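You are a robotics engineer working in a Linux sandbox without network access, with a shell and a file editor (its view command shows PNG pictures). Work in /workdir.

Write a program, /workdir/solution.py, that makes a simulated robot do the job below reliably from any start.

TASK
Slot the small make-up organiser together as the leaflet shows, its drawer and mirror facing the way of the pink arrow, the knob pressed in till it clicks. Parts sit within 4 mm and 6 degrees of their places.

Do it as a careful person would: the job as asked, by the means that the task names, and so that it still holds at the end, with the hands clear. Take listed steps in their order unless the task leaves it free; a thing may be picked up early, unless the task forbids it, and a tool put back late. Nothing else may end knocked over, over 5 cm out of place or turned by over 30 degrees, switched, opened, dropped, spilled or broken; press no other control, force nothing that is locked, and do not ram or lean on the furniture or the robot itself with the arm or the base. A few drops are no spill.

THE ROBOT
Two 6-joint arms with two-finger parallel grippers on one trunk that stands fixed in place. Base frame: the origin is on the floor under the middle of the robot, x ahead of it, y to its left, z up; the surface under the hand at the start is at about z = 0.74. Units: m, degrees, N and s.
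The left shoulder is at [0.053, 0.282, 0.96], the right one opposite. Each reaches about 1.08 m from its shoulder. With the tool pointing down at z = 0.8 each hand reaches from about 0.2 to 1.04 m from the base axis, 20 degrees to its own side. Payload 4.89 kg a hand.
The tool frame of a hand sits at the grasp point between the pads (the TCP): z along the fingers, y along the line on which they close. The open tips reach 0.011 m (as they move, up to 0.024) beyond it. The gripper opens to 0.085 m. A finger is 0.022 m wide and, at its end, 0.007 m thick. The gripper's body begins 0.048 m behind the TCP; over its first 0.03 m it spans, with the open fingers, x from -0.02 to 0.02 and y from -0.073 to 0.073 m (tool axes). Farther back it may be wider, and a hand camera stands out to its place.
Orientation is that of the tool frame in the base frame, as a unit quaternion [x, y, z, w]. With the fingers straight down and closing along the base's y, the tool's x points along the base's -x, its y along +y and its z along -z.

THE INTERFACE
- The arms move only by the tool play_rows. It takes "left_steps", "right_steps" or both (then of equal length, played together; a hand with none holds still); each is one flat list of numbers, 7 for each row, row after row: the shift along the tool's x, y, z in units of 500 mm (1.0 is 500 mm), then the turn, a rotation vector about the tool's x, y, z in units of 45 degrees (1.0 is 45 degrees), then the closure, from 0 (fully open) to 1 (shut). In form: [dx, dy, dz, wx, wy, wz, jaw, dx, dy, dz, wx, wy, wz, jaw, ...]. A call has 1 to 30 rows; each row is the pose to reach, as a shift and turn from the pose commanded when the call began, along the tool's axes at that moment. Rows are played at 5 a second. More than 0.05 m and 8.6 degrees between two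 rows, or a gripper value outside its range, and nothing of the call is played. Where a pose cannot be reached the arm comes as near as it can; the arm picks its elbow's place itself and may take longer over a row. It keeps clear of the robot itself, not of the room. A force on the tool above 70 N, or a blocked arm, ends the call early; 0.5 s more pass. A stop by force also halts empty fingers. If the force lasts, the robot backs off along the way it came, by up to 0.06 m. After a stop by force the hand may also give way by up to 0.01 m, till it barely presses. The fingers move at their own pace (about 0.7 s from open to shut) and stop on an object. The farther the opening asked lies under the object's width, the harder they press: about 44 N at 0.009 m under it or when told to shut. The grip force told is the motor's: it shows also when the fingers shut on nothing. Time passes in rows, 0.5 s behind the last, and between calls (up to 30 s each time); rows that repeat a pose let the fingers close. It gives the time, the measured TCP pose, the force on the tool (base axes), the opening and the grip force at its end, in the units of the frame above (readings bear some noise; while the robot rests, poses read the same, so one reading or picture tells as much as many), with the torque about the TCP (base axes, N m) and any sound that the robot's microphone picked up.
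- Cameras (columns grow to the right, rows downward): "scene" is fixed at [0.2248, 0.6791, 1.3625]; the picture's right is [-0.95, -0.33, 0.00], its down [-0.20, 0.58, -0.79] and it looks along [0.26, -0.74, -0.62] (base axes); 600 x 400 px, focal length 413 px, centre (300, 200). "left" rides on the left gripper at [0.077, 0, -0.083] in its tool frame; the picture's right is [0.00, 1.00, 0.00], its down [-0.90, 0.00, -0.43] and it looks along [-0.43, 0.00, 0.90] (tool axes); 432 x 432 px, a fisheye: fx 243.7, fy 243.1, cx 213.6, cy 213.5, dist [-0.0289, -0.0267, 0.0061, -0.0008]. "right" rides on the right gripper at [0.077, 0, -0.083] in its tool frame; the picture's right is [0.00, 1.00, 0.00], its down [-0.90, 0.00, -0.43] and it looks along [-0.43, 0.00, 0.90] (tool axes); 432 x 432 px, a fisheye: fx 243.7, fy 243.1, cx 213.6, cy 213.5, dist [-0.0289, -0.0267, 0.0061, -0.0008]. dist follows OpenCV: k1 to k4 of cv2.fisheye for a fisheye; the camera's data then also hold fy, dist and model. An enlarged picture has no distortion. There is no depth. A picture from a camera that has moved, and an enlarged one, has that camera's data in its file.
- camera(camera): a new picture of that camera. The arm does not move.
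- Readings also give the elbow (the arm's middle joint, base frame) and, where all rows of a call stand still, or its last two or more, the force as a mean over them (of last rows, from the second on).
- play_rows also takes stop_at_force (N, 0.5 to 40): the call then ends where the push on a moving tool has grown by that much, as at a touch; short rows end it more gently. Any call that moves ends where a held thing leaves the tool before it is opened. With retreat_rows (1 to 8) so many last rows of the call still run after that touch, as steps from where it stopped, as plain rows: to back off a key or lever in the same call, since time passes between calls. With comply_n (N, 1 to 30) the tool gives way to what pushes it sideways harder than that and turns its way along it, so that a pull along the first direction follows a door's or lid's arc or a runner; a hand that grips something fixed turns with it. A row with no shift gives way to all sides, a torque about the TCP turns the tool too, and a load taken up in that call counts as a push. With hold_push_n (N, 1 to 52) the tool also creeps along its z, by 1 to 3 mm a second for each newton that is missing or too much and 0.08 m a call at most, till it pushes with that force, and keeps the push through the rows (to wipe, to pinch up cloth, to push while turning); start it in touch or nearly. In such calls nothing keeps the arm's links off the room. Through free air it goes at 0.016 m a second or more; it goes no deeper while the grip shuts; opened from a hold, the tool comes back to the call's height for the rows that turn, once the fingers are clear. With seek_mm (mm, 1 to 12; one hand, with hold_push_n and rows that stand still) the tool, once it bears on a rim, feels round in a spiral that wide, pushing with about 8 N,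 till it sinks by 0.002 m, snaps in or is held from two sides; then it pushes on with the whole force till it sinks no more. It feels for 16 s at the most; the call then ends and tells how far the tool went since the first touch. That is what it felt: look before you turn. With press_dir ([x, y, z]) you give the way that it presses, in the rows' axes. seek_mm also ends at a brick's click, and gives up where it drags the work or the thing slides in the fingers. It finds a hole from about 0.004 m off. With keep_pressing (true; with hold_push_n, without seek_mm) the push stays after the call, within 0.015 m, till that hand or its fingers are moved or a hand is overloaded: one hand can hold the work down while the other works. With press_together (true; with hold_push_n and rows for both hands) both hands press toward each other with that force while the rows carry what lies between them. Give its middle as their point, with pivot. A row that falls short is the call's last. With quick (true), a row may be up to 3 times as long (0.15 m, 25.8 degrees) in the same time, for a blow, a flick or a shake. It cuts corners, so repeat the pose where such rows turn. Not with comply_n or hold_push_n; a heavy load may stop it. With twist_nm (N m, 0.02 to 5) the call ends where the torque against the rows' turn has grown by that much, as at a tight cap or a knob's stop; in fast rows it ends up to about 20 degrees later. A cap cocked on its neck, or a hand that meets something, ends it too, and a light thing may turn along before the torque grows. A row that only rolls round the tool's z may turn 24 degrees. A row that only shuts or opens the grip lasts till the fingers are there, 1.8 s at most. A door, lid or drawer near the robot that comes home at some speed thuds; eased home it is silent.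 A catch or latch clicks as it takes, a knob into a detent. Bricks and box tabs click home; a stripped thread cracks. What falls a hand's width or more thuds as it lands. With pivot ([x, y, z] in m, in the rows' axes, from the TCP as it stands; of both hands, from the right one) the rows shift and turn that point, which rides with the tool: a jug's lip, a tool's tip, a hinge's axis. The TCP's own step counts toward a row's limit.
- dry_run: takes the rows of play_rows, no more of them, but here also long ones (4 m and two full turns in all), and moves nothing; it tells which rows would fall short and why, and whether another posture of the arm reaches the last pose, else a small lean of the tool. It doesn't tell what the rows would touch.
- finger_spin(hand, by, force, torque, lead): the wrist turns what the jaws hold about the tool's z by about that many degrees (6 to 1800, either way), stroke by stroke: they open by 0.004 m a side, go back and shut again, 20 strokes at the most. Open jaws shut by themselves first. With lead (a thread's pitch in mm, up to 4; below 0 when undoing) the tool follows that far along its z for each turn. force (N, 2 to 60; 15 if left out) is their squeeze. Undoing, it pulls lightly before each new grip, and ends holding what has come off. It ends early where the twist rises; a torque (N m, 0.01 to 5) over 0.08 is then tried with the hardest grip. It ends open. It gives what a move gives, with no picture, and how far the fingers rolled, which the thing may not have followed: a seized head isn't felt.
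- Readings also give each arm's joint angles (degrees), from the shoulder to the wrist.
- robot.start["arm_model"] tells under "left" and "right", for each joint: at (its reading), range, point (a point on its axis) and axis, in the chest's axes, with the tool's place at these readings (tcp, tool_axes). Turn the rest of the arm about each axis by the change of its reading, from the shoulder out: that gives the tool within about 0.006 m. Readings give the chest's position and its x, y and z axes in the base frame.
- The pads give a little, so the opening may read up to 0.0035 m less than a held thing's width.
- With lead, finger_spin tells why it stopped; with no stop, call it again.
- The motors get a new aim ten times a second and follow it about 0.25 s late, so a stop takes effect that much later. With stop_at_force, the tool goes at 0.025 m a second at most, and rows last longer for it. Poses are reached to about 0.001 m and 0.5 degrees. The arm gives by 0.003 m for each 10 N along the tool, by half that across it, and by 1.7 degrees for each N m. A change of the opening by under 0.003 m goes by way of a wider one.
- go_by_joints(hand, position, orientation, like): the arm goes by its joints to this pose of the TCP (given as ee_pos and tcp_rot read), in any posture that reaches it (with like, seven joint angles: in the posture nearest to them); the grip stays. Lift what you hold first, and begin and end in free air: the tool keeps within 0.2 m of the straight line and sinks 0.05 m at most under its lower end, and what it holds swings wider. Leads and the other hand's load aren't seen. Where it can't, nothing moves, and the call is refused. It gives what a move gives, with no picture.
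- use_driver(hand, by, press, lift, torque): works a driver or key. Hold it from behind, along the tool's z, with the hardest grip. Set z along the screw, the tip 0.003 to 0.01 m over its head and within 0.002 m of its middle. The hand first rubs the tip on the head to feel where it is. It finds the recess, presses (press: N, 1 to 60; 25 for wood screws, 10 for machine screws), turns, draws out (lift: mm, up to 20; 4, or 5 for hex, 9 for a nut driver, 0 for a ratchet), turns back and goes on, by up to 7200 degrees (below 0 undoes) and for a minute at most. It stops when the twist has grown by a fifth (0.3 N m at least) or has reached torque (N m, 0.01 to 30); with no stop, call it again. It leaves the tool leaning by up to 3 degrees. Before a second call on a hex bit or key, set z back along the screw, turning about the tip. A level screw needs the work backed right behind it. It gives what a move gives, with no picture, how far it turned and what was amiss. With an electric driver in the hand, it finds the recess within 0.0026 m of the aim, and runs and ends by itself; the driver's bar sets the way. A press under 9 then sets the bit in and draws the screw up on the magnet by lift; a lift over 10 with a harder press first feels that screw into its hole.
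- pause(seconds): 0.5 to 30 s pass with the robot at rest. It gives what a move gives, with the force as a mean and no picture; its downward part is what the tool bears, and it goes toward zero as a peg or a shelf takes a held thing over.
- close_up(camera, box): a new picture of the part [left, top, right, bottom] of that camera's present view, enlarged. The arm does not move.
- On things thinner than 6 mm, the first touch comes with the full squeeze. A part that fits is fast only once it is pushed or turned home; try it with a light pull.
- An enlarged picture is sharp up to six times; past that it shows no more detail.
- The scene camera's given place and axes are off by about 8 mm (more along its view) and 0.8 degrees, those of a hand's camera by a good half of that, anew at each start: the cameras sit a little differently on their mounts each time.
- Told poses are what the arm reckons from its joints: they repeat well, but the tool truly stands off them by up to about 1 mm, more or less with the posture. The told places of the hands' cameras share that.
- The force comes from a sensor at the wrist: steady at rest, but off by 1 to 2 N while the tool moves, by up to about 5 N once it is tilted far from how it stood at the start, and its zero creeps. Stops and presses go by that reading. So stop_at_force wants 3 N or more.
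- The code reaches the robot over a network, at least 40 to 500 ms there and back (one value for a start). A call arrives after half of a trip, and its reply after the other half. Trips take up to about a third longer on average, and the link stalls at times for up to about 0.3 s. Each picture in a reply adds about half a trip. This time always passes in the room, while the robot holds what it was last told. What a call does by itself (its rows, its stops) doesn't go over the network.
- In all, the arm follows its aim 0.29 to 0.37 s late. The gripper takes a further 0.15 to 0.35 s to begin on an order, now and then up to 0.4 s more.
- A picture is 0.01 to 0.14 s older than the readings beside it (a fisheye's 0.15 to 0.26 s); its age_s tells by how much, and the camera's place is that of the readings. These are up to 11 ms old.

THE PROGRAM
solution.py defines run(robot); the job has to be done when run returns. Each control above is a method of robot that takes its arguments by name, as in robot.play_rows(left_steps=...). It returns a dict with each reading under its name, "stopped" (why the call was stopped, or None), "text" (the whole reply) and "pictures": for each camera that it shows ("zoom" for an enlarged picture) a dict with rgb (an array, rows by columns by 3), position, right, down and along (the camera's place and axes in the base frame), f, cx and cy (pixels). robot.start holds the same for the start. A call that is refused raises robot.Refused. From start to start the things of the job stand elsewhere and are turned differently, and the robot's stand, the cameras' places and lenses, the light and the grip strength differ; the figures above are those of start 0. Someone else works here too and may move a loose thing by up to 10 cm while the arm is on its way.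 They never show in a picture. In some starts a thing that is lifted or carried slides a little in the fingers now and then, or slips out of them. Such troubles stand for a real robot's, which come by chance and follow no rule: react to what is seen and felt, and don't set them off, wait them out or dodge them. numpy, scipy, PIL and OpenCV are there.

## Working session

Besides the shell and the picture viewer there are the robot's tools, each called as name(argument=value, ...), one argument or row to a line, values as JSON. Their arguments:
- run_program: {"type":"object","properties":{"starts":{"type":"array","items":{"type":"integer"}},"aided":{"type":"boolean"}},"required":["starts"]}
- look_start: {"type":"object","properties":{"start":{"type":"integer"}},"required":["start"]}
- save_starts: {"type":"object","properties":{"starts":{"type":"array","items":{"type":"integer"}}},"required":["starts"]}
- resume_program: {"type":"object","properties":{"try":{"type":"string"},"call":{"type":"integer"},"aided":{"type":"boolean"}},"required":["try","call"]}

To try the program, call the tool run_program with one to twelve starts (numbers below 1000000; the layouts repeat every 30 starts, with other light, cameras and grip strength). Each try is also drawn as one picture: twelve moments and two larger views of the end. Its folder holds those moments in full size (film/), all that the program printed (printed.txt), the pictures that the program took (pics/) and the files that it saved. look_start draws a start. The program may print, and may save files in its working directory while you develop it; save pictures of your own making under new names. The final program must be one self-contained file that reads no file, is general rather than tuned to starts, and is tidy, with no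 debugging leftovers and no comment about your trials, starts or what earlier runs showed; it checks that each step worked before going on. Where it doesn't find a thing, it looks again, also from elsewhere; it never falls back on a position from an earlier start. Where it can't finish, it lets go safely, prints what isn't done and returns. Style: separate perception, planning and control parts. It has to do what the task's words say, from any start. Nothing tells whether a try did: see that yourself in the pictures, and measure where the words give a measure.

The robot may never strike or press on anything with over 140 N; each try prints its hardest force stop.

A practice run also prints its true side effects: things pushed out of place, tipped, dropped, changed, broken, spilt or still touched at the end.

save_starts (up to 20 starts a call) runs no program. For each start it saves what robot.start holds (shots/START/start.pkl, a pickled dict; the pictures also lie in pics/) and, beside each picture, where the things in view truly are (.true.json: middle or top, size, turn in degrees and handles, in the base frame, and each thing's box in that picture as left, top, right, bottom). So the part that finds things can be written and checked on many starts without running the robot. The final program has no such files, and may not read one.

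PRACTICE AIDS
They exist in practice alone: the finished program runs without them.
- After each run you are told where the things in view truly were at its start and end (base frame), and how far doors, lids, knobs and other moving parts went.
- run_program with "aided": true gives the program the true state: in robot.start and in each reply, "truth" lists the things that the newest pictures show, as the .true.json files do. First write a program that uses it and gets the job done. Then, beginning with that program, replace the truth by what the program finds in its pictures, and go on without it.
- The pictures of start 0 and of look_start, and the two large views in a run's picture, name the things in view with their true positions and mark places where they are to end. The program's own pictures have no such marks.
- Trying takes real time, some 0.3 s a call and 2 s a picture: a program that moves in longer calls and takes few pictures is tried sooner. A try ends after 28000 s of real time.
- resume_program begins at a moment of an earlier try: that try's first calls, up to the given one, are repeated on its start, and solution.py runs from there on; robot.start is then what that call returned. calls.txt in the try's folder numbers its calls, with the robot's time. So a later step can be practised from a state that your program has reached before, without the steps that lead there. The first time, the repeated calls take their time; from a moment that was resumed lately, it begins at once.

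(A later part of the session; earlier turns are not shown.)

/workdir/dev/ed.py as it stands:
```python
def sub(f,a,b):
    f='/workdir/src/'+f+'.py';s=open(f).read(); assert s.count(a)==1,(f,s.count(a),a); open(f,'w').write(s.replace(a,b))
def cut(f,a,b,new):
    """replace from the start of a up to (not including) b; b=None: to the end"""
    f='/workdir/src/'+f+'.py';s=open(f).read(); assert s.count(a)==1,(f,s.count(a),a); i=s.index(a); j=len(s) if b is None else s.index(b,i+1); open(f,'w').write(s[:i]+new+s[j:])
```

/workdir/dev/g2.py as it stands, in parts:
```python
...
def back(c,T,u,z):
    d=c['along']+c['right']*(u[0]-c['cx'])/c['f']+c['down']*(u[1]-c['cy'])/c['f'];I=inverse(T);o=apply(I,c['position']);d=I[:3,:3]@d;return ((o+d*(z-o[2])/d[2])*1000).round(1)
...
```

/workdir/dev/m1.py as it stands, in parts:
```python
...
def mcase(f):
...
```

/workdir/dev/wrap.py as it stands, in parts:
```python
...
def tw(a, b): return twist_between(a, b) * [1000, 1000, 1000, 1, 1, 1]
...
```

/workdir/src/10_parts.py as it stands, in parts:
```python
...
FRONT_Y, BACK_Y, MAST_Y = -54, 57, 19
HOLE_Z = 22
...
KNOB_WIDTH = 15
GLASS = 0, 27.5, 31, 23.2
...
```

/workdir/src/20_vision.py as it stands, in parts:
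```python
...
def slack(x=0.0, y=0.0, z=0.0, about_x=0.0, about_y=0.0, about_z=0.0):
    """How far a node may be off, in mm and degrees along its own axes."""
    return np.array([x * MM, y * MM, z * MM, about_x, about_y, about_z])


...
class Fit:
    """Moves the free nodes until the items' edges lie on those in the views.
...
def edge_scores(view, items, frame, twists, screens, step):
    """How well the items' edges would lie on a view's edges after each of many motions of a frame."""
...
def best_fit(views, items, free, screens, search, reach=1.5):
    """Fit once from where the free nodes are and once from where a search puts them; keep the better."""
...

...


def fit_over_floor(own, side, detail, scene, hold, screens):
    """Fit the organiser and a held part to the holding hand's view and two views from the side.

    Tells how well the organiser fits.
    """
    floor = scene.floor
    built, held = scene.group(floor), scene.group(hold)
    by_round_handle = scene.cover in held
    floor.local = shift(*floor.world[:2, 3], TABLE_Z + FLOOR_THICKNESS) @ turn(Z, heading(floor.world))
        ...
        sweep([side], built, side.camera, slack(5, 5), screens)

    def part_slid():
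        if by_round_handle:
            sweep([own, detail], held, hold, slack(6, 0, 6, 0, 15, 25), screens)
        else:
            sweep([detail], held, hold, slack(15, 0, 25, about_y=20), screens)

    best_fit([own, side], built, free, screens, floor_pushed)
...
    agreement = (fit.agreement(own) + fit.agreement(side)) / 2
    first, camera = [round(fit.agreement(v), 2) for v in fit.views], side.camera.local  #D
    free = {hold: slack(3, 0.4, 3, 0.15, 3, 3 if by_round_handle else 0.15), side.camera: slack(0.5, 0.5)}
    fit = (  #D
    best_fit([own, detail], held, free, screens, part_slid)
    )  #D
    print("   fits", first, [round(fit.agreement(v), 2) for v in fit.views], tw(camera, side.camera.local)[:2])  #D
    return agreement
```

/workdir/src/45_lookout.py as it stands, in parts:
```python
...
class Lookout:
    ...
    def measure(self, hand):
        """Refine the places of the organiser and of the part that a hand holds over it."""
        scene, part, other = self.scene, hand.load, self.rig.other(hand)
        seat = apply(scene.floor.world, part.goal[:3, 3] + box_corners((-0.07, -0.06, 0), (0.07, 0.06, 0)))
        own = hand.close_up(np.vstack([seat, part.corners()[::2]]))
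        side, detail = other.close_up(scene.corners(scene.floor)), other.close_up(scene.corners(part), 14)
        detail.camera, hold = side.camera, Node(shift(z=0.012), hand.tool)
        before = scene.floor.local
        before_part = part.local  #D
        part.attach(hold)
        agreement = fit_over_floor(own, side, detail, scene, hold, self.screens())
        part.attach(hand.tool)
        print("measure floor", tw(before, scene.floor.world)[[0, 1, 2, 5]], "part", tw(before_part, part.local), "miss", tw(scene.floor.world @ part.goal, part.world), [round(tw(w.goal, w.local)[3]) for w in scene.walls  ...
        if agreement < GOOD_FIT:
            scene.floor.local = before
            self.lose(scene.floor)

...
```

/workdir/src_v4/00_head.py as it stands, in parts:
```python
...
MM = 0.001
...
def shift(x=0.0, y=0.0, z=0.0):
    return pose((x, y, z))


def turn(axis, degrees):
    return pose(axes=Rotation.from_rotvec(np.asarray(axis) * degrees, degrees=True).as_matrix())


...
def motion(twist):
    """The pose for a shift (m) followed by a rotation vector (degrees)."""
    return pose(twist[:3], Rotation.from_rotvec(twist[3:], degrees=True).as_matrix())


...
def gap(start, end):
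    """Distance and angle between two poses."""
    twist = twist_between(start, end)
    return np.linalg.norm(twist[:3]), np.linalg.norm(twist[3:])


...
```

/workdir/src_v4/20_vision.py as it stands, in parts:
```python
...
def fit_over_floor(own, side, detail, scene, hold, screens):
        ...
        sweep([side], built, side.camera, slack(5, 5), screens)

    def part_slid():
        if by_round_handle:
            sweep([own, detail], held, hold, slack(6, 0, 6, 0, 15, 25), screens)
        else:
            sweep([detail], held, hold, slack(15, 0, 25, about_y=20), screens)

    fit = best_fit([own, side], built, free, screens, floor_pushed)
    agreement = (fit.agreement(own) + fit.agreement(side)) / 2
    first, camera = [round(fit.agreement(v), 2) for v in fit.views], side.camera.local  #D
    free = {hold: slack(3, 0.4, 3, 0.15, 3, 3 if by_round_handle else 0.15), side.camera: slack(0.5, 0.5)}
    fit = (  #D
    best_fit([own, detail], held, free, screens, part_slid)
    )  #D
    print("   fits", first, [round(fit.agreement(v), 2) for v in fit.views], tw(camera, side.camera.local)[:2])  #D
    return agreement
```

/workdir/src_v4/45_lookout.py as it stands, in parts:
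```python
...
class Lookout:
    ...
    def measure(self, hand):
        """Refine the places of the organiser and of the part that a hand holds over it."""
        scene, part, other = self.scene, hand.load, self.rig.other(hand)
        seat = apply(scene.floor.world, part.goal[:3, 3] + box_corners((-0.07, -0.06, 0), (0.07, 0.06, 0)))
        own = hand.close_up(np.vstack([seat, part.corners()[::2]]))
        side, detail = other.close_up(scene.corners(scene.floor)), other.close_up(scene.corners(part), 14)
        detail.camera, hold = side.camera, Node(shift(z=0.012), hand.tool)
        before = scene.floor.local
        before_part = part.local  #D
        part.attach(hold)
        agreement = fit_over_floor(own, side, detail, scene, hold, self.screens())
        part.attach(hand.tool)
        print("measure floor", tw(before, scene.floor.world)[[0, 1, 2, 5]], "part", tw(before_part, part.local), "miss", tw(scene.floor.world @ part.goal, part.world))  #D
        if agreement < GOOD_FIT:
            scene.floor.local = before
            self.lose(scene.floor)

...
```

View /workdir/pics/m.png

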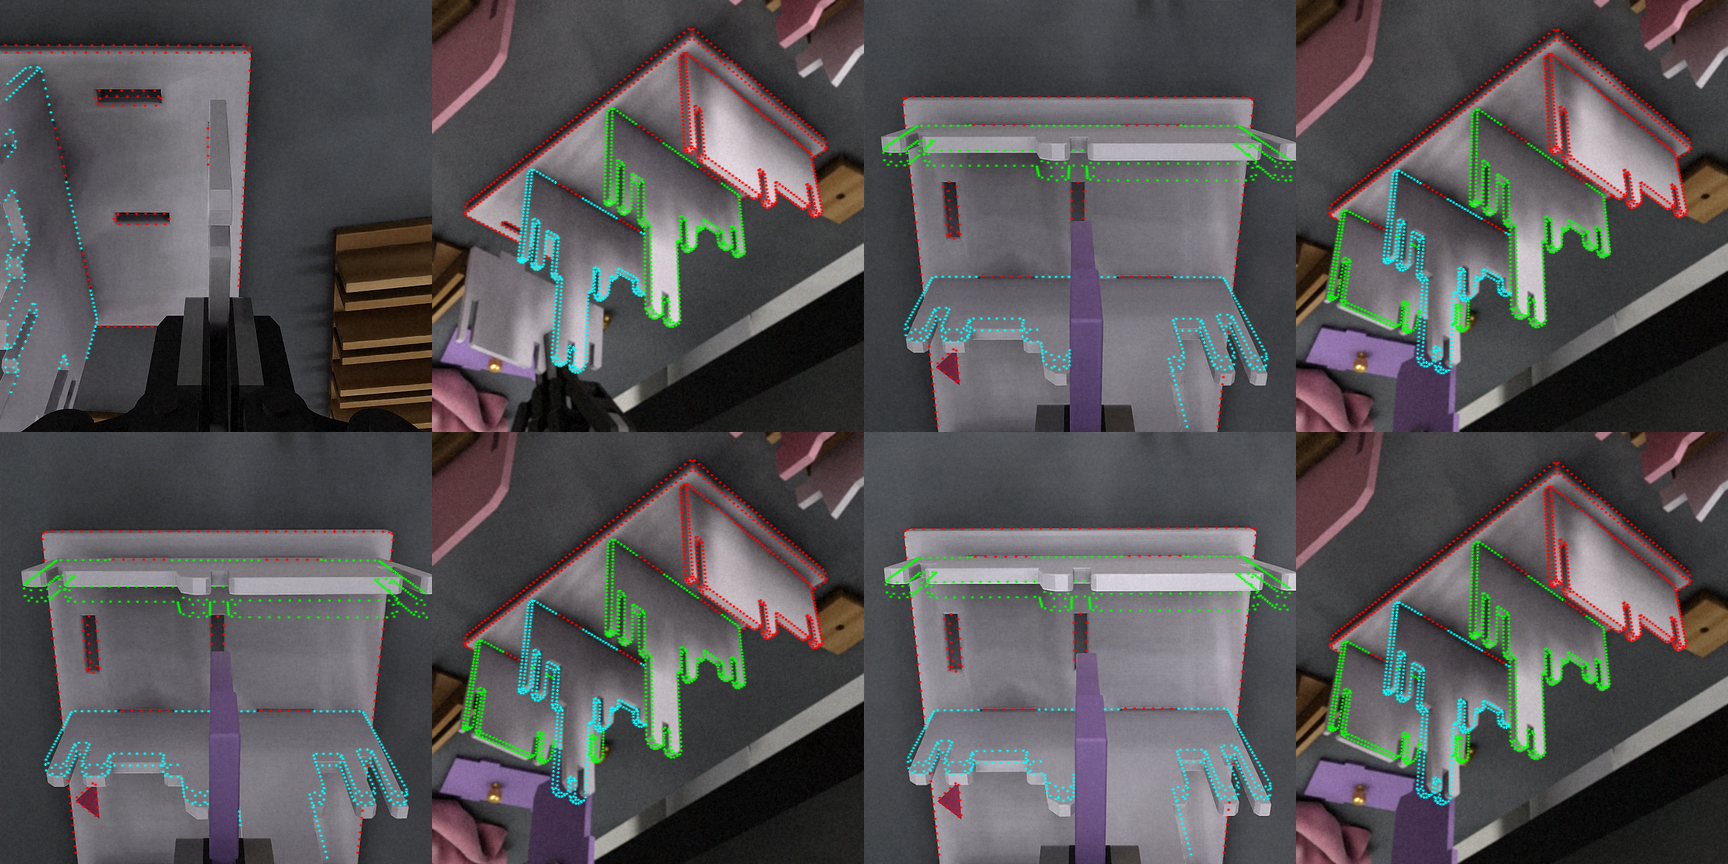

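```bash
cd /workdir && export OMP_NUM_THREADS=1; cat /tmp/a.txt; cp -r src src_v4; python3 - <<'E'
exec(open('dev/ed.py').read())
sub('10_parts','HOLE_Z = 22\n','HOLE_Z = 22\nWALL_LEAN = 4.4\n')
sub('20_vision','''def fit_over_floor(''','''def lean_walls(views, scene, screens):
    """Let each wall that the back does not tie yet lean in its slots as the views show it."""
    twists = np.outer((0, -WALL_LEAN, WALL_LEAN), slack(about_x=1))
    for wall in scene.walls:
        if wall.parent is scene.floor:
            wall.local = wall.goal
            if scene.back.parent is not scene.floor:
                scores = sum(edge_scores(view, [wall], wall.world, twists, screens, 1.5 * MM) for view in views)
                wall.local = wall.goal @ motion(twists[np.argmax(scores + (0.02, 0, 0))])


def fit_over_floor(''')
sub('20_vision','''    fit = best_fit([own, side], built, free, screens, floor_pushed)
''','''    best_fit([own, side], built, free, screens, floor_pushed)
    lean_walls([own, side], scene, screens)
    fit = Fit([own, side], built, free, screens, (1.5, 0.9))
''')
sub('45_lookout','''"miss", tw(scene.floor.world @ part.goal, part.world))  #D
        if agreement''','''"miss", tw(scene.floor.world @ part.goal, part.world), [round(tw(w.goal, w.local)[3]) for w in scene.walls if w.parent is scene.floor])  #D
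        if agreement''')
E
sed -i 's/\[round(tw(w.goal,w.local)\[3\],1)/[round(tw(w.goal,w.local)[3])/' dev/m1.py
python3 dev/m1.py '022_start17_*' '022_start18_*' '022_start19_*'
```

```text
[0.74, 0.76] 022_start17_98 first tall wall old 0.74 new 0.75 [ 0.02  0.01 -0.04 -0.01] [] 1s
[0.75, 0.69] 022_start17_103 first tall wall old 0.71 new 0.72 [ 0.    0.    0.02 -0.01] [] 1s
[0.73, 0.71] 022_start17_120 second tall wall old 0.72 new 0.72 [-0.    0.01 -0.01  0.01] [0] 1s
[0.76, 0.71] 022_start17_125 second tall wall old 0.74 new 0.73 [ 0.03 -0.01  0.08 -0.  ] [0] 1s
[0.65, 0.74] 022_start17_143 first low side old 0.71 new 0.70 [ 0.06 -0.11  0.19  0.04] [0, 0] 1s
[0.86, 0.71] 022_start17_147 first low side old 0.78 new 0.79 [ 0.02 -0.1   0.16  0.01] [0, 0] 1s
[0.89, 0.71] 022_start17_152 first low side old 0.80 new 0.80 [ 0.04 -0.1   0.14  0.02] [0, 0] 2s
[0.56, 0.72] 022_start17_170 second low side old 0.64 new 0.64 [-0.04 -0.04  0.17  0.  ] [0, 0, 0] 2s
[0.61, 0.72] 022_start17_175 second low side old 0.65 new 0.66 [-0.04  0.09  0.17  0.04] [0, 0, 0] 2s
[0.84, 0.72] 022_start17_225 first divider old 0.55 new 0.78 [-0.03  0.25  0.75  0.06] [0, 4, 0, -4] 2s
[0.81, 0.73] 022_start17_243 first divider old 0.50 new 0.77 [-0.75  0.55  0.83  0.23] [0, 4, 0, -4] 2s
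[0.85, 0.72] 022_start17_261 first divider old 0.54 new 0.79 [-0.1   0.17  0.72  0.03] [0, 4, 0, -4] 2s
[0.86, 0.72] 022_start17_287 first divider old 0.46 new 0.79 [-0.05  0.06  0.71 -0.12] [0, 4, 0, -4] 2s
[0.8, 0.71] 022_start17_307 first divider old 0.53 new 0.76 [-0.91  0.42  0.9   0.11] [0, 4, 0, -4] 2s
[0.74, 0.76] 022_start18_93 first tall wall old 0.76 new 0.75 [ 0.01  0.01 -0.04 -0.01] [] 1s
[0.73, 0.7] 022_start18_98 first tall wall old 0.72 new 0.71 [ 0.    0.01  0.01 -0.01] [] 1s
[0.76, 0.85] 022_start19_120 first tall wall old 0.80 new 0.81 [ 0.01 -0.02 -0.02  0.03] [] 1s
[0.71, 0.88] 022_start19_124 first tall wall old 0.81 new 0.80 [ 0.02 -0.02 -0.03  0.03] [] 1s
[0.76, 0.85] 022_start19_129 first tall wall old 0.81 new 0.81 [ 0.01 -0.01 -0.03  0.03] [] 1s
[0.6, 0.73] 022_start19_146 second tall wall old 0.67 new 0.66 [0.02 0.02 0.04 0.03] [0] 1s
[0.68, 0.74] 022_start19_151 second tall wall old 0.71 new 0.71 [-0.    0.02 -0.03  0.02] [0] 1s
[0.64, 0.81] 022_start19_169 first low side old 0.76 new 0.73 [ 0.03 -0.15  0.11  0.07] [0, 0] 1s
[0.66, 0.78] 022_start19_173 first low side old 0.74 new 0.72 [ 0.01 -0.08  0.06  0.04] [0, 0] 1s
[0.61, 0.8] 022_start19_178 first low side old 0.70 new 0.70 [ 0.02 -0.06  0.06  0.02] [0, 0] 1s
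[0.76, 0.68] 022_start19_239 second low side old 0.71 new 0.72 [ 0.05 -0.05  0.29 -0.13] [0, 0, 4] 1s
[0.68, 0.59] 022_start19_244 second low side old 0.65 new 0.63 [ 0.   -0.01  0.11 -0.04] [0, 0, 0] 2s
[0.78, 0.81] 022_start19_261 first divider old 0.79 new 0.79 [-0.04 -0.1   0.09 -0.06] [0, 0, 0, 0] 2s
[0.82, 0.82] 022_start19_267 first divider old 0.78 new 0.82 [ 0.01 -0.12  0.02 -0.08] [0, 0, 0, 0] 2s
[0.86, 0.82] 022_start19_284 second divider old 0.83 new 0.84 [-0.02  0.03  0.08 -0.07] [0, 0, 0, 0] 2s
[0.87, 0.81] 022_start19_290 second divider old 0.79 new 0.84 [ 0.04  0.16  0.14 -0.1 ] [0, 0, 0, 0] 2s
[0.88, 0.83] 022_start19_308 first pocket front old 0.85 new 0.86 [ 0.06 -0.13  0.13 -0.09] [0, 0, 0, 0] 2s
[0.89, 0.82] 022_start19_316 first pocket front old 0.84 new 0.85 [ 0.16 -0.11  0.15 -0.15] [0, 0, 0, 0] 2s
[0.86, 0.83] 022_start19_334 second pocket front old 0.85 new 0.84 [ 0.07  0.09  0.14 -0.09] [0, 0, 0, 0] 2s
[0.79, 0.83] 022_start19_340 second pocket front old 0.81 new 0.81 [ 0.06  0.14  0.06 -0.08] [0, 0, 0, 0] 2s
[0.88, 0.79] 022_start19_357 back old 0.83 new 0.83 [ 0.01  0.06  0.21 -0.03] [0, 0, 0, 0] 3s
[0.83, 0.8] 022_start19_363 back old 0.81 new 0.81 [ 0.02  0.01  0.01 -0.06] [0, 0, 0, 0] 2s
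[0.81, 0.78] 022_start19_381 drawer old 0.79 new 0.79 [-0.03  0.04  0.15 -0.06] [0, 0, 0, 0] 2s
[0.86, 0.82] 022_start19_387 drawer old 0.82 new 0.84 [ 0.09  0.04  0.21 -0.1 ] [0, 0, 0, 0] 2s
[0.68, 0.85] 022_start19_411 knob old 0.76 new 0.76 [-0.01 -0.01  0.03  0.03] [0, 0, 0, 0] 2s
[0.61, 0.85] 022_start19_447 cover old 0.72 new 0.73 [0.03 0.08 0.06 0.1 ] [0, 0, 0, 0] 3s
[0.67, 0.86] 022_start19_451 cover old 0.77 new 0.77 [0.06 0.02 0.13 0.04] [0, 0, 0, 0] 3s
[0.63, 0.88] 022_start19_463 cover old 0.74 new 0.76 [0.03 0.01 0.13 0.03] [0, 0, 0, 0] 3s
[0.65, 0.86] 022_start19_468 cover old 0.76 new 0.76 [0.06 0.03 0.12 0.04] [0, 0, 0, 0] 3s
[0.81, 0.78] 022_start19_517 mirror old 0.79 new 0.80 [ 0.07 -0.04  0.17 -0.06] [0, 0, 0, 0] 3s
[0.77, 0.82] 022_start19_522 mirror old 0.79 new 0.79 [ 0.02 -0.02  0.14 -0.09] [0, 0, 0, 0] 2s
```

```bash
cd /workdir && export OMP_NUM_THREADS=1; python3 dev/m1.py '022_start17_17[05]' '022_start19_239' 022_start19_244; cat /tmp/a.txt; ls mc | wc -l
```

```text
[0.56, 0.72] 022_start17_170 second low side old 0.64 new 0.64 [-0.04 -0.04  0.17  0.  ] [0, 0, 0] 2s
[0.61, 0.72] 022_start17_175 second low side old 0.65 new 0.66 [-0.04  0.09  0.17  0.04] [0, 0, 0] 2s
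[0.76, 0.68] 022_start19_239 second low side old 0.71 new 0.72 [ 0.05 -0.05  0.29 -0.13] [0, 0, 4] 2s
[0.68, 0.59] 022_start19_244 second low side old 0.65 new 0.63 [ 0.   -0.01  0.11 -0.04] [0, 0, 0] 2s
130
```

View /workdir/pics/m.png

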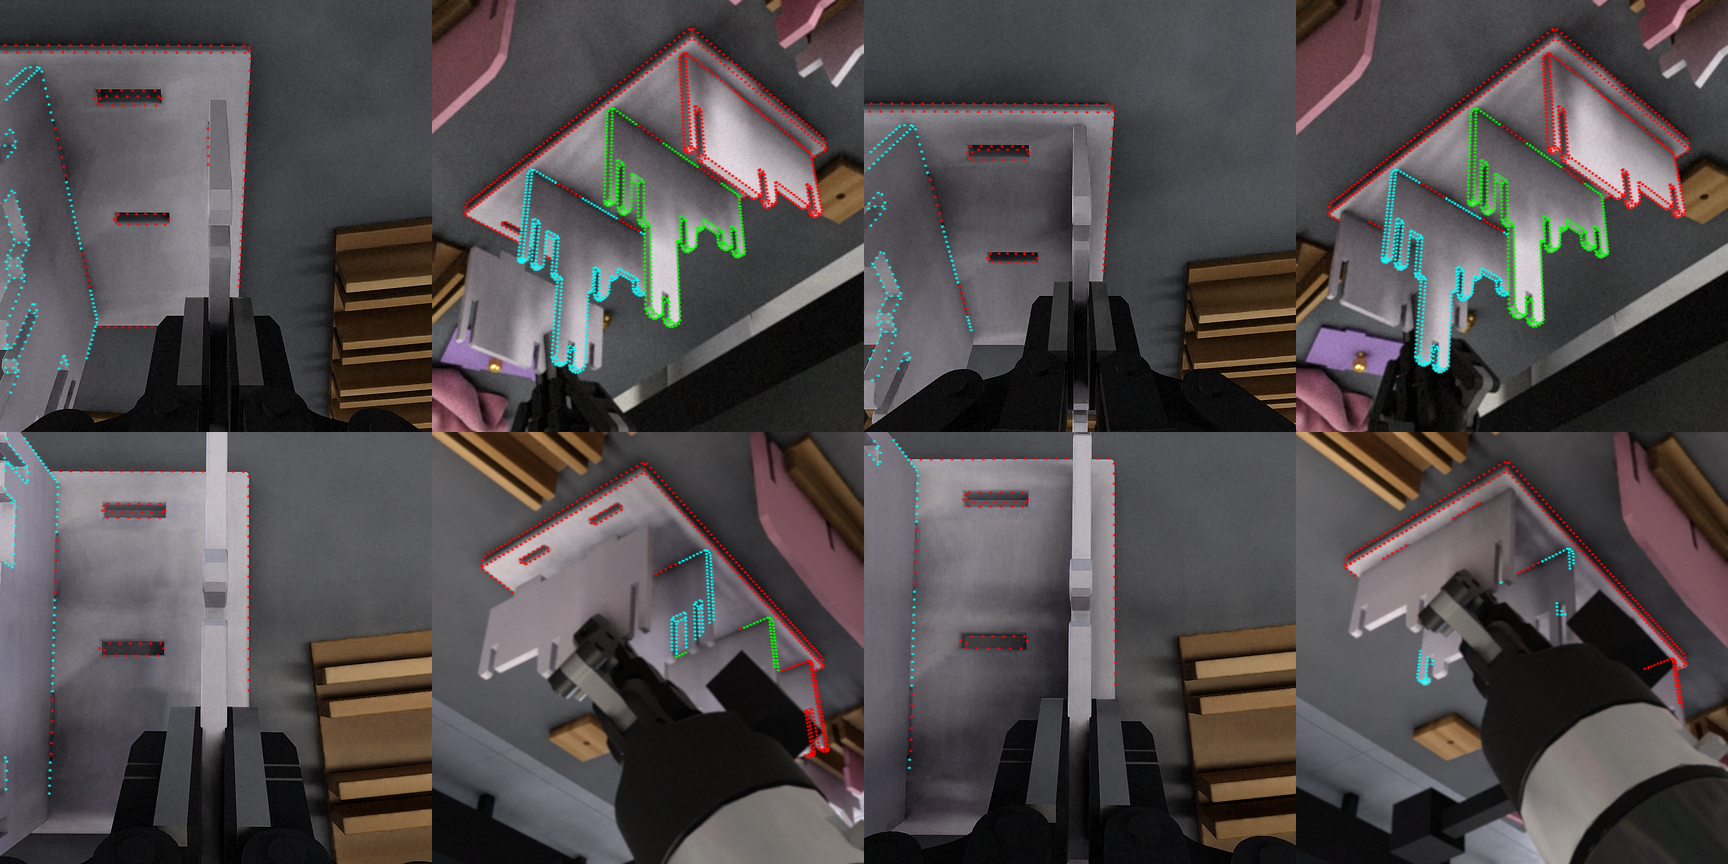

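```bash
cd /workdir && export OMP_NUM_THREADS=1; python3 - <<'E'
exec(open('dev/ed.py').read())
sub('20_vision','scores + (0.02, 0, 0)','scores + (0.05, 0, 0)')
E
cat > dev/m2.py <<'E'
exec(open('/workdir/dev/m1.py').read())
rng=np.random.default_rng(0);out=[]
for f in sorted(glob.glob('/workdir/mc/*.pkl')):
    print=lambda *a:None
    c,sc,by,views,scr=mcase(f);a=fit_over_floor(*views,sc,by['hold'],scr);good=sc.floor.local;le=[round(tw(w.goal,w.local)[3]) for w in sc.walls if w.parent is sc.floor]
    c,sc,by,views,scr=mcase(f);d=rng.uniform(.01,.09);an=rng.uniform(0,6.3);t=rng.uniform(-15,15)
    sc.floor.local=sc.floor.local@shift(d*np.cos(an),d*np.sin(an))@turn(Z,t);b=fit_over_floor(*views,sc,by['hold'],scr)
    builtins.print(f[12:-4],'right %.2f'%a,le if any(le) else '','moved %d %d -> %.2f off %.1f'%(d*1e3,t,b,gap(good,sc.floor.local)[0]*1e3),flush=True)
E
(nohup python3 dev/m2.py > /tmp/m2.txt 2>&1 &); grep -n "" runs/022_start18/log.txt | sed -n 40,110p | cut -c1-250
```

```text
40:111   ! t=239.4 heard: thud
41:111 == DROPPED second tall wall
42:112 Trying again: the second tall wall has slipped out of the fingers.
43:129 knocked floor [0. 0. 0.]
44:129 knocked knob holder [ 0.74 -1.17  0.46]
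45:129 knocked knob [-0.01 -1.87  0.01]
46:129 knocked wide rack [-1.69 -1.13  0.16]
47:129 knocked long rack [-0.91 -0.59  0.21]
48:129 fallen [928] True 0.7 0.83 [452.0 43.0 755.2 yaw -3.1 tilt 37.3]
49:133 picking right 24 [468.2 -4.8 840.3 yaw 86.7 tilt 52.7] [[-0.   -1.   -0.  ]
50: [19.   14.25 96.  ]]
51:135 between 0.79 0.61 43
52:138 between 0.23 0.47 -4
53:138 Trying again: the second tall wall is not where it was.
54:156 knocked floor [0. 0. 0.]
55:156 knocked knob holder [-0.37  0.12 -0.11]
56:156 knocked knob [-0.   -0.49 -0.  ]
57:156 knocked wide rack [-0.18 -0.54  0.09]
58:156 knocked long rack [0.16 0.49 0.04]
59:156 fallen [977] True 0.72 0.82 [451.8 43.1 755.0 yaw -3.0 tilt 37.5]
60:160 picking right 24 [468.3 -4.9 839.8 yaw 87.0 tilt 52.5] [[-0.   -1.   -0.  ]
61: [19.   14.25 96.  ]]
62:162 between 0.79 0.62 45
63:165 between 0.39 0.47 -4
64:166 grip right 3.1248474792333987 0.0241 [ 0.6 -2.   1. ] [-0.12 -0.38 -0.1   0.4  -0.06 -0.12]
65:169    dry [] left hand would fall short: row 2, 3 (row 2: the arm would meet the other arm; short by 0.114 m and 33.0 degrees; no clear posture reaches the last po
66:171    dry [] left hand would fall short: row 4, 5 (row 4: the arm would meet the other arm; short by 0.051 m and 75.0 degrees; no clear posture reaches the last po
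67:173    dry [] left hand would fall short: row 1, 2 (row 1: the arm would meet the other arm; short by 0.168 m and 34.0 degrees; no clear posture reaches the last po
68:175    dry [] left hand would fall short: row 2, 3 (row 2: the arm would meet the other arm; short by 0.082 m and 43.0 degrees; no clear posture reaches the last po
69:177    dry [] left hand would fall short: row 2, 3 (row 2: the arm would meet the other arm; short by 0.058 m and 28.0 degrees; no clear posture reaches the last po
70:179    dry [] left hand would fall short: row 2, 3, 4 (row 2: the arm would meet the other arm; short by 0.022 m and 12.0 degrees; no clear posture reaches the last
71:181    dry [] left hand would fall short: row 2, 3 (row 2: the arm would meet the other arm; short by 0.112 m and 33.0 degrees; no clear posture reaches the last po
72:183    dry [] left hand would fall short: row 4, 5 (row 4: the arm would meet the other arm; short by 0.05 m and 74.0 degrees; no clear posture reaches the last pos
73:185    dry [] left hand would fall short: row 1, 2 (row 1: the arm would meet the other arm; short by 0.167 m and 34.0 degrees; no clear posture reaches the last po
74:187    dry [] left hand would fall short: row 2, 3 (row 2: the arm would meet the other arm; short by 0.116 m and 34.0 degrees; no clear posture reaches the last po
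75:189    dry [] left hand would fall short: row 4, 5 (row 4: the arm would meet the other arm; short by 0.05 m and 75.0 degrees; no clear posture reaches the last pos
76:191    dry [] left hand would fall short: row 1, 2 (row 1: the arm would meet the other arm; short by 0.17 m and 35.0 degrees; no clear posture reaches the last pos
77:193    dry [] left hand would fall short: row 2, 3 (row 2: the arm would meet the other arm; short by 0.082 m and 43.0 degrees; no clear posture reaches the last po
78:195    dry [] left hand would fall short: row 2, 3 (row 2: the arm would meet the other arm; short by 0.056 m and 27.0 degrees; no clear posture reaches the last po
79:197    dry [] left hand would fall short: row 2, 3, 4 (row 2: the arm would meet the other arm; short by 0.022 m and 12.0 degrees; no clear posture reaches the last
80:199    dry [] left hand would fall short: row 2, 3 (row 2: the arm would meet the other arm; short by 0.08 m and 43.0 degrees; no clear posture reaches the last pos
81:201    dry [] left hand would fall short: row 2, 3 (row 2: the arm would meet the other arm; short by 0.058 m and 28.0 degrees; no clear posture reaches the last po
82:203    dry [] left hand would fall short: row 2, 3, 4 (row 2: the arm would meet the other arm; short by 0.021 m and 11.0 degrees; no clear posture reaches the last
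83:205    dry [] left hand would fall short: row 2, 3 (row 2: the arm would meet the other arm; short by 0.111 m and 33.0 degrees; no clear posture reaches the last po
84:207    dry [] left hand would fall short: row 1, 2 (row 1: the arm would meet the other arm; short by 0.165 m and 34.0 degrees; no clear posture reaches the last po
85:209    dry [] left hand would fall short: row 2, 3 (row 2: the arm would meet the other arm; short by 0.117 m and 34.0 degrees; no clear posture reaches the last po
86:211    dry [] left hand would fall short: row 4, 5 (row 4: the arm would meet the other arm; short by 0.05 m and 74.0 degrees; no clear posture reaches the last pos
87:213    dry [] left hand would fall short: row 1, 2 (row 1: the arm would meet the other arm; short by 0.17 m and 35.0 degrees; no clear posture reaches the last pos
88:215    dry [] left hand would fall short: row 2, 3 (row 2: the arm would meet the other arm; short by 0.072 m and 23.0 degrees; no clear posture reaches the last po
89:217    dry [] left hand would fall short: row 1, 2 (row 1: the arm would meet the other arm; short by 0.125 m and 29.0 degrees; no clear posture reaches the last po
90:219    dry [] left hand would fall short: row 2, 3 (row 2: the arm would meet the other arm; short by 0.069 m and 22.0 degrees; no clear posture reaches the last po
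91:221    dry [] left hand would fall short: row 1, 2 (row 1: the arm would meet the other arm; short by 0.122 m and 29.0 degrees; no clear posture reaches the last po
92:223    dry [] left hand would fall short: row 2, 3 (row 2: the arm would meet the other arm; short by 0.067 m and 22.0 degrees; no clear posture reaches the last po
93:225    dry [] left hand would fall short: row 1, 2 (row 1: the arm would meet the other arm; short by 0.117 m and 28.0 degrees; no clear posture reaches the last po
94:227    dry [] left hand would fall short: row 2, 3 (row 2: the arm would meet the other arm; short by 0.082 m and 43.0 degrees; no clear posture reaches the last po
95:229    dry [] left hand would fall short: row 2, 3 (row 2: the arm would meet the other arm; short by 0.055 m and 26.0 degrees; no clear posture reaches the last po
96:231    dry [] left hand would fall short: row 2, 3, 4 (row 2: the arm would meet the other arm; short by 0.022 m and 12.0 degrees; no clear posture reaches the last
97:233    dry [] left hand would fall short: row 2, 3 (row 2: the arm would meet the other arm; short by 0.065 m and 21.0 degrees; no clear posture reaches the last po
98:235    dry [] left hand would fall short: row 1, 2 (row 1: the arm would meet the other arm; short by 0.111 m and 27.0 degrees; no clear posture reaches the last po
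99:237    dry [] left hand would fall short: row 2, 3 (row 2: the arm would meet the other arm; short by 0.078 m and 42.0 degrees; no clear posture reaches the last po
100:239    dry [] left hand would fall short: row 2, 3, 4 (row 2: the arm would meet the other arm; short by 0.02 m and 11.0 degrees; no clear posture reaches the last 
101:241    dry [] left hand would fall short: row 2, 3 (row 2: the arm would meet the other arm; short by 0.065 m and 21.0 degrees; no clear posture reaches the last po
102:243    dry [] left hand would fall short: row 3, 4, 5 (row 3: the arm would meet the other arm; short by 0.005 m and 7.0 degrees; no clear posture reaches the last 
103:245    dry [] left hand would fall short: row 1, 2 (row 1: the arm would meet the other arm; short by 0.12 m and 29.0 degrees; no clear posture reaches the last pos
104:247    dry [] left hand would fall short: row 2, 3 (row 2: the arm would meet the other arm; short by 0.067 m and 22.0 degrees; no clear posture reaches the last po
105:247 Trying again: the second tall wall cannot be passed on.
106:251    dry [] left hand would fall short: row 2, 3 (row 2: the arm would meet the other arm; short by 0.135 m and 39.0 degrees; no clear posture reaches the last po
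107:253    dry [] left hand would fall short: row 2, 3, 4, 5 (row 2: the arm would meet the other arm; short by 0.005 m and 7.0 degrees; no clear posture reaches the la
108:255    dry [] left hand would fall short: row 1, 2 (row 1: the arm would meet the other arm; short by 0.179 m and 37.0 degrees; no clear posture reaches the last po
109:257    dry [] left hand would fall short: row 1, 2, 3 (row 1: the arm would meet the other arm; short by 0.046 m and 25.0 degrees; no clear posture reaches the last
110:259    dry [] left hand would fall short: row 2, 3 (row 2: the arm would meet the other arm; short by 0.123 m and 58.0 degrees; no clear posture reaches the last po
```

```bash
cd /workdir && awk '/DROPPED/{f=1} f' runs/022_start24/log.txt | grep -v "fits\|measure floor" | cut -c1-230 | tail -75
```

```text
112 == DROPPED second tall wall
113 Trying again: the second tall wall has slipped out of the fingers.
130 knocked floor [0.19 0.56 0.09]
130 knocked wide rack [ 0.04  0.79 -0.01]
130 knocked long rack [0. 0. 0.]
130 fallen [813] True 0.83 0.71 [537.2 92.6 804.1 yaw 177.9 tilt 90.0]
131    dry ['[557.1 43.8 875.2 yaw -119.1 tilt 61.4]'] left hand would fall short: row 4, 5, 6 (row 4: the arm would meet the other arm; short by 0.005 m and 14.0 degrees; another posture of the arm reache
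132 picking left 5 [558.0 57.9 876.2 yaw -119.1 tilt 61.4] [[  0.5    0.    -0.87]
 [-75.42  -0.    33.83]]
135 between 0.73 0.78 22
137   ! t=296.5 left hand out of reach, approached as far as the arm can: row 7 (row 7: the arm would meet the other arm; short by 0.005 m and 0.0 degrees)
137 Trying again: the left arm did not get where it was sent.
138    dry ['[557.1 43.8 875.2 yaw -119.1 tilt 61.4]'] left hand would fall short: row 1, 2, 3 (row 1: the arm would meet the other arm; short by 0.03 m and 0.0 degrees; another posture of the arm reaches 
139 picking left 5 [558.0 57.9 876.2 yaw -119.1 tilt 61.4] [[  0.5    0.    -0.87]
 [-75.42  -0.    33.83]]
141 between 0.73 0.78 22
143   ! t=312.0 left hand out of reach, approached as far as the arm can: row 7 (row 7: the arm would meet the other arm; short by 0.005 m and 0.0 degrees)
143 Trying again: the left arm did not get where it was sent.
144    dry ['[557.1 43.8 875.2 yaw -119.1 tilt 61.4]'] left hand would fall short: row 1, 2, 3 (row 1: the arm would meet the other arm; short by 0.006 m and 0.0 degrees; another posture of the arm reaches
145 picking left 5 [558.0 57.9 876.2 yaw -119.1 tilt 61.4] [[  0.5    0.    -0.87]
 [-75.42  -0.    33.83]]
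147 between 0.38 0.74 19
149   ! t=328.2 left hand out of reach, approached as far as the arm can: row 7 (row 7: the arm would meet the other arm; short by 0.004 m and 0.0 degrees)
149 Trying again: the left arm did not get where it was sent.
150    dry ['[557.1 43.8 875.2 yaw -119.1 tilt 61.4]'] left hand would fall short: row 1, 2, 3 (row 1: the arm would meet the other arm; short by 0.008 m and 0.0 degrees; another posture of the arm reaches
151 picking left 5 [558.0 57.9 876.2 yaw -119.1 tilt 61.4] [[  0.5    0.    -0.87]
 [-75.42  -0.    33.83]]
153 between 0.8 0.79 23
155   ! t=345.0 left hand out of reach, approached as far as the arm can: row 6 (row 6: the arm would meet the other arm; short by 0.003 m and 0.0 degrees)
155 Trying again: the left arm did not get where it was sent.
156    dry ['[557.1 43.8 875.2 yaw -119.1 tilt 61.4]'] left hand would fall short: row 1, 2, 3 (row 1: the arm would meet the other arm; short by 0.01 m and 0.0 degrees; another posture of the arm reaches 
157 picking left 5 [558.0 57.9 876.2 yaw -119.1 tilt 61.4] [[  0.5    0.    -0.87]
 [-75.42  -0.    33.83]]
159 between 0.59 0.76 21
161   ! t=362.5 left hand out of reach, approached as far as the arm can: row 7 (row 7: the arm would meet the other arm; short by 0.007 m and 0.0 degrees)
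161 Gave up: the left arm did not get where it was sent
163 == checkpoint call 163 t=367.6 end
165 == end call 165 t=367.6 real 768 cpu 171
```

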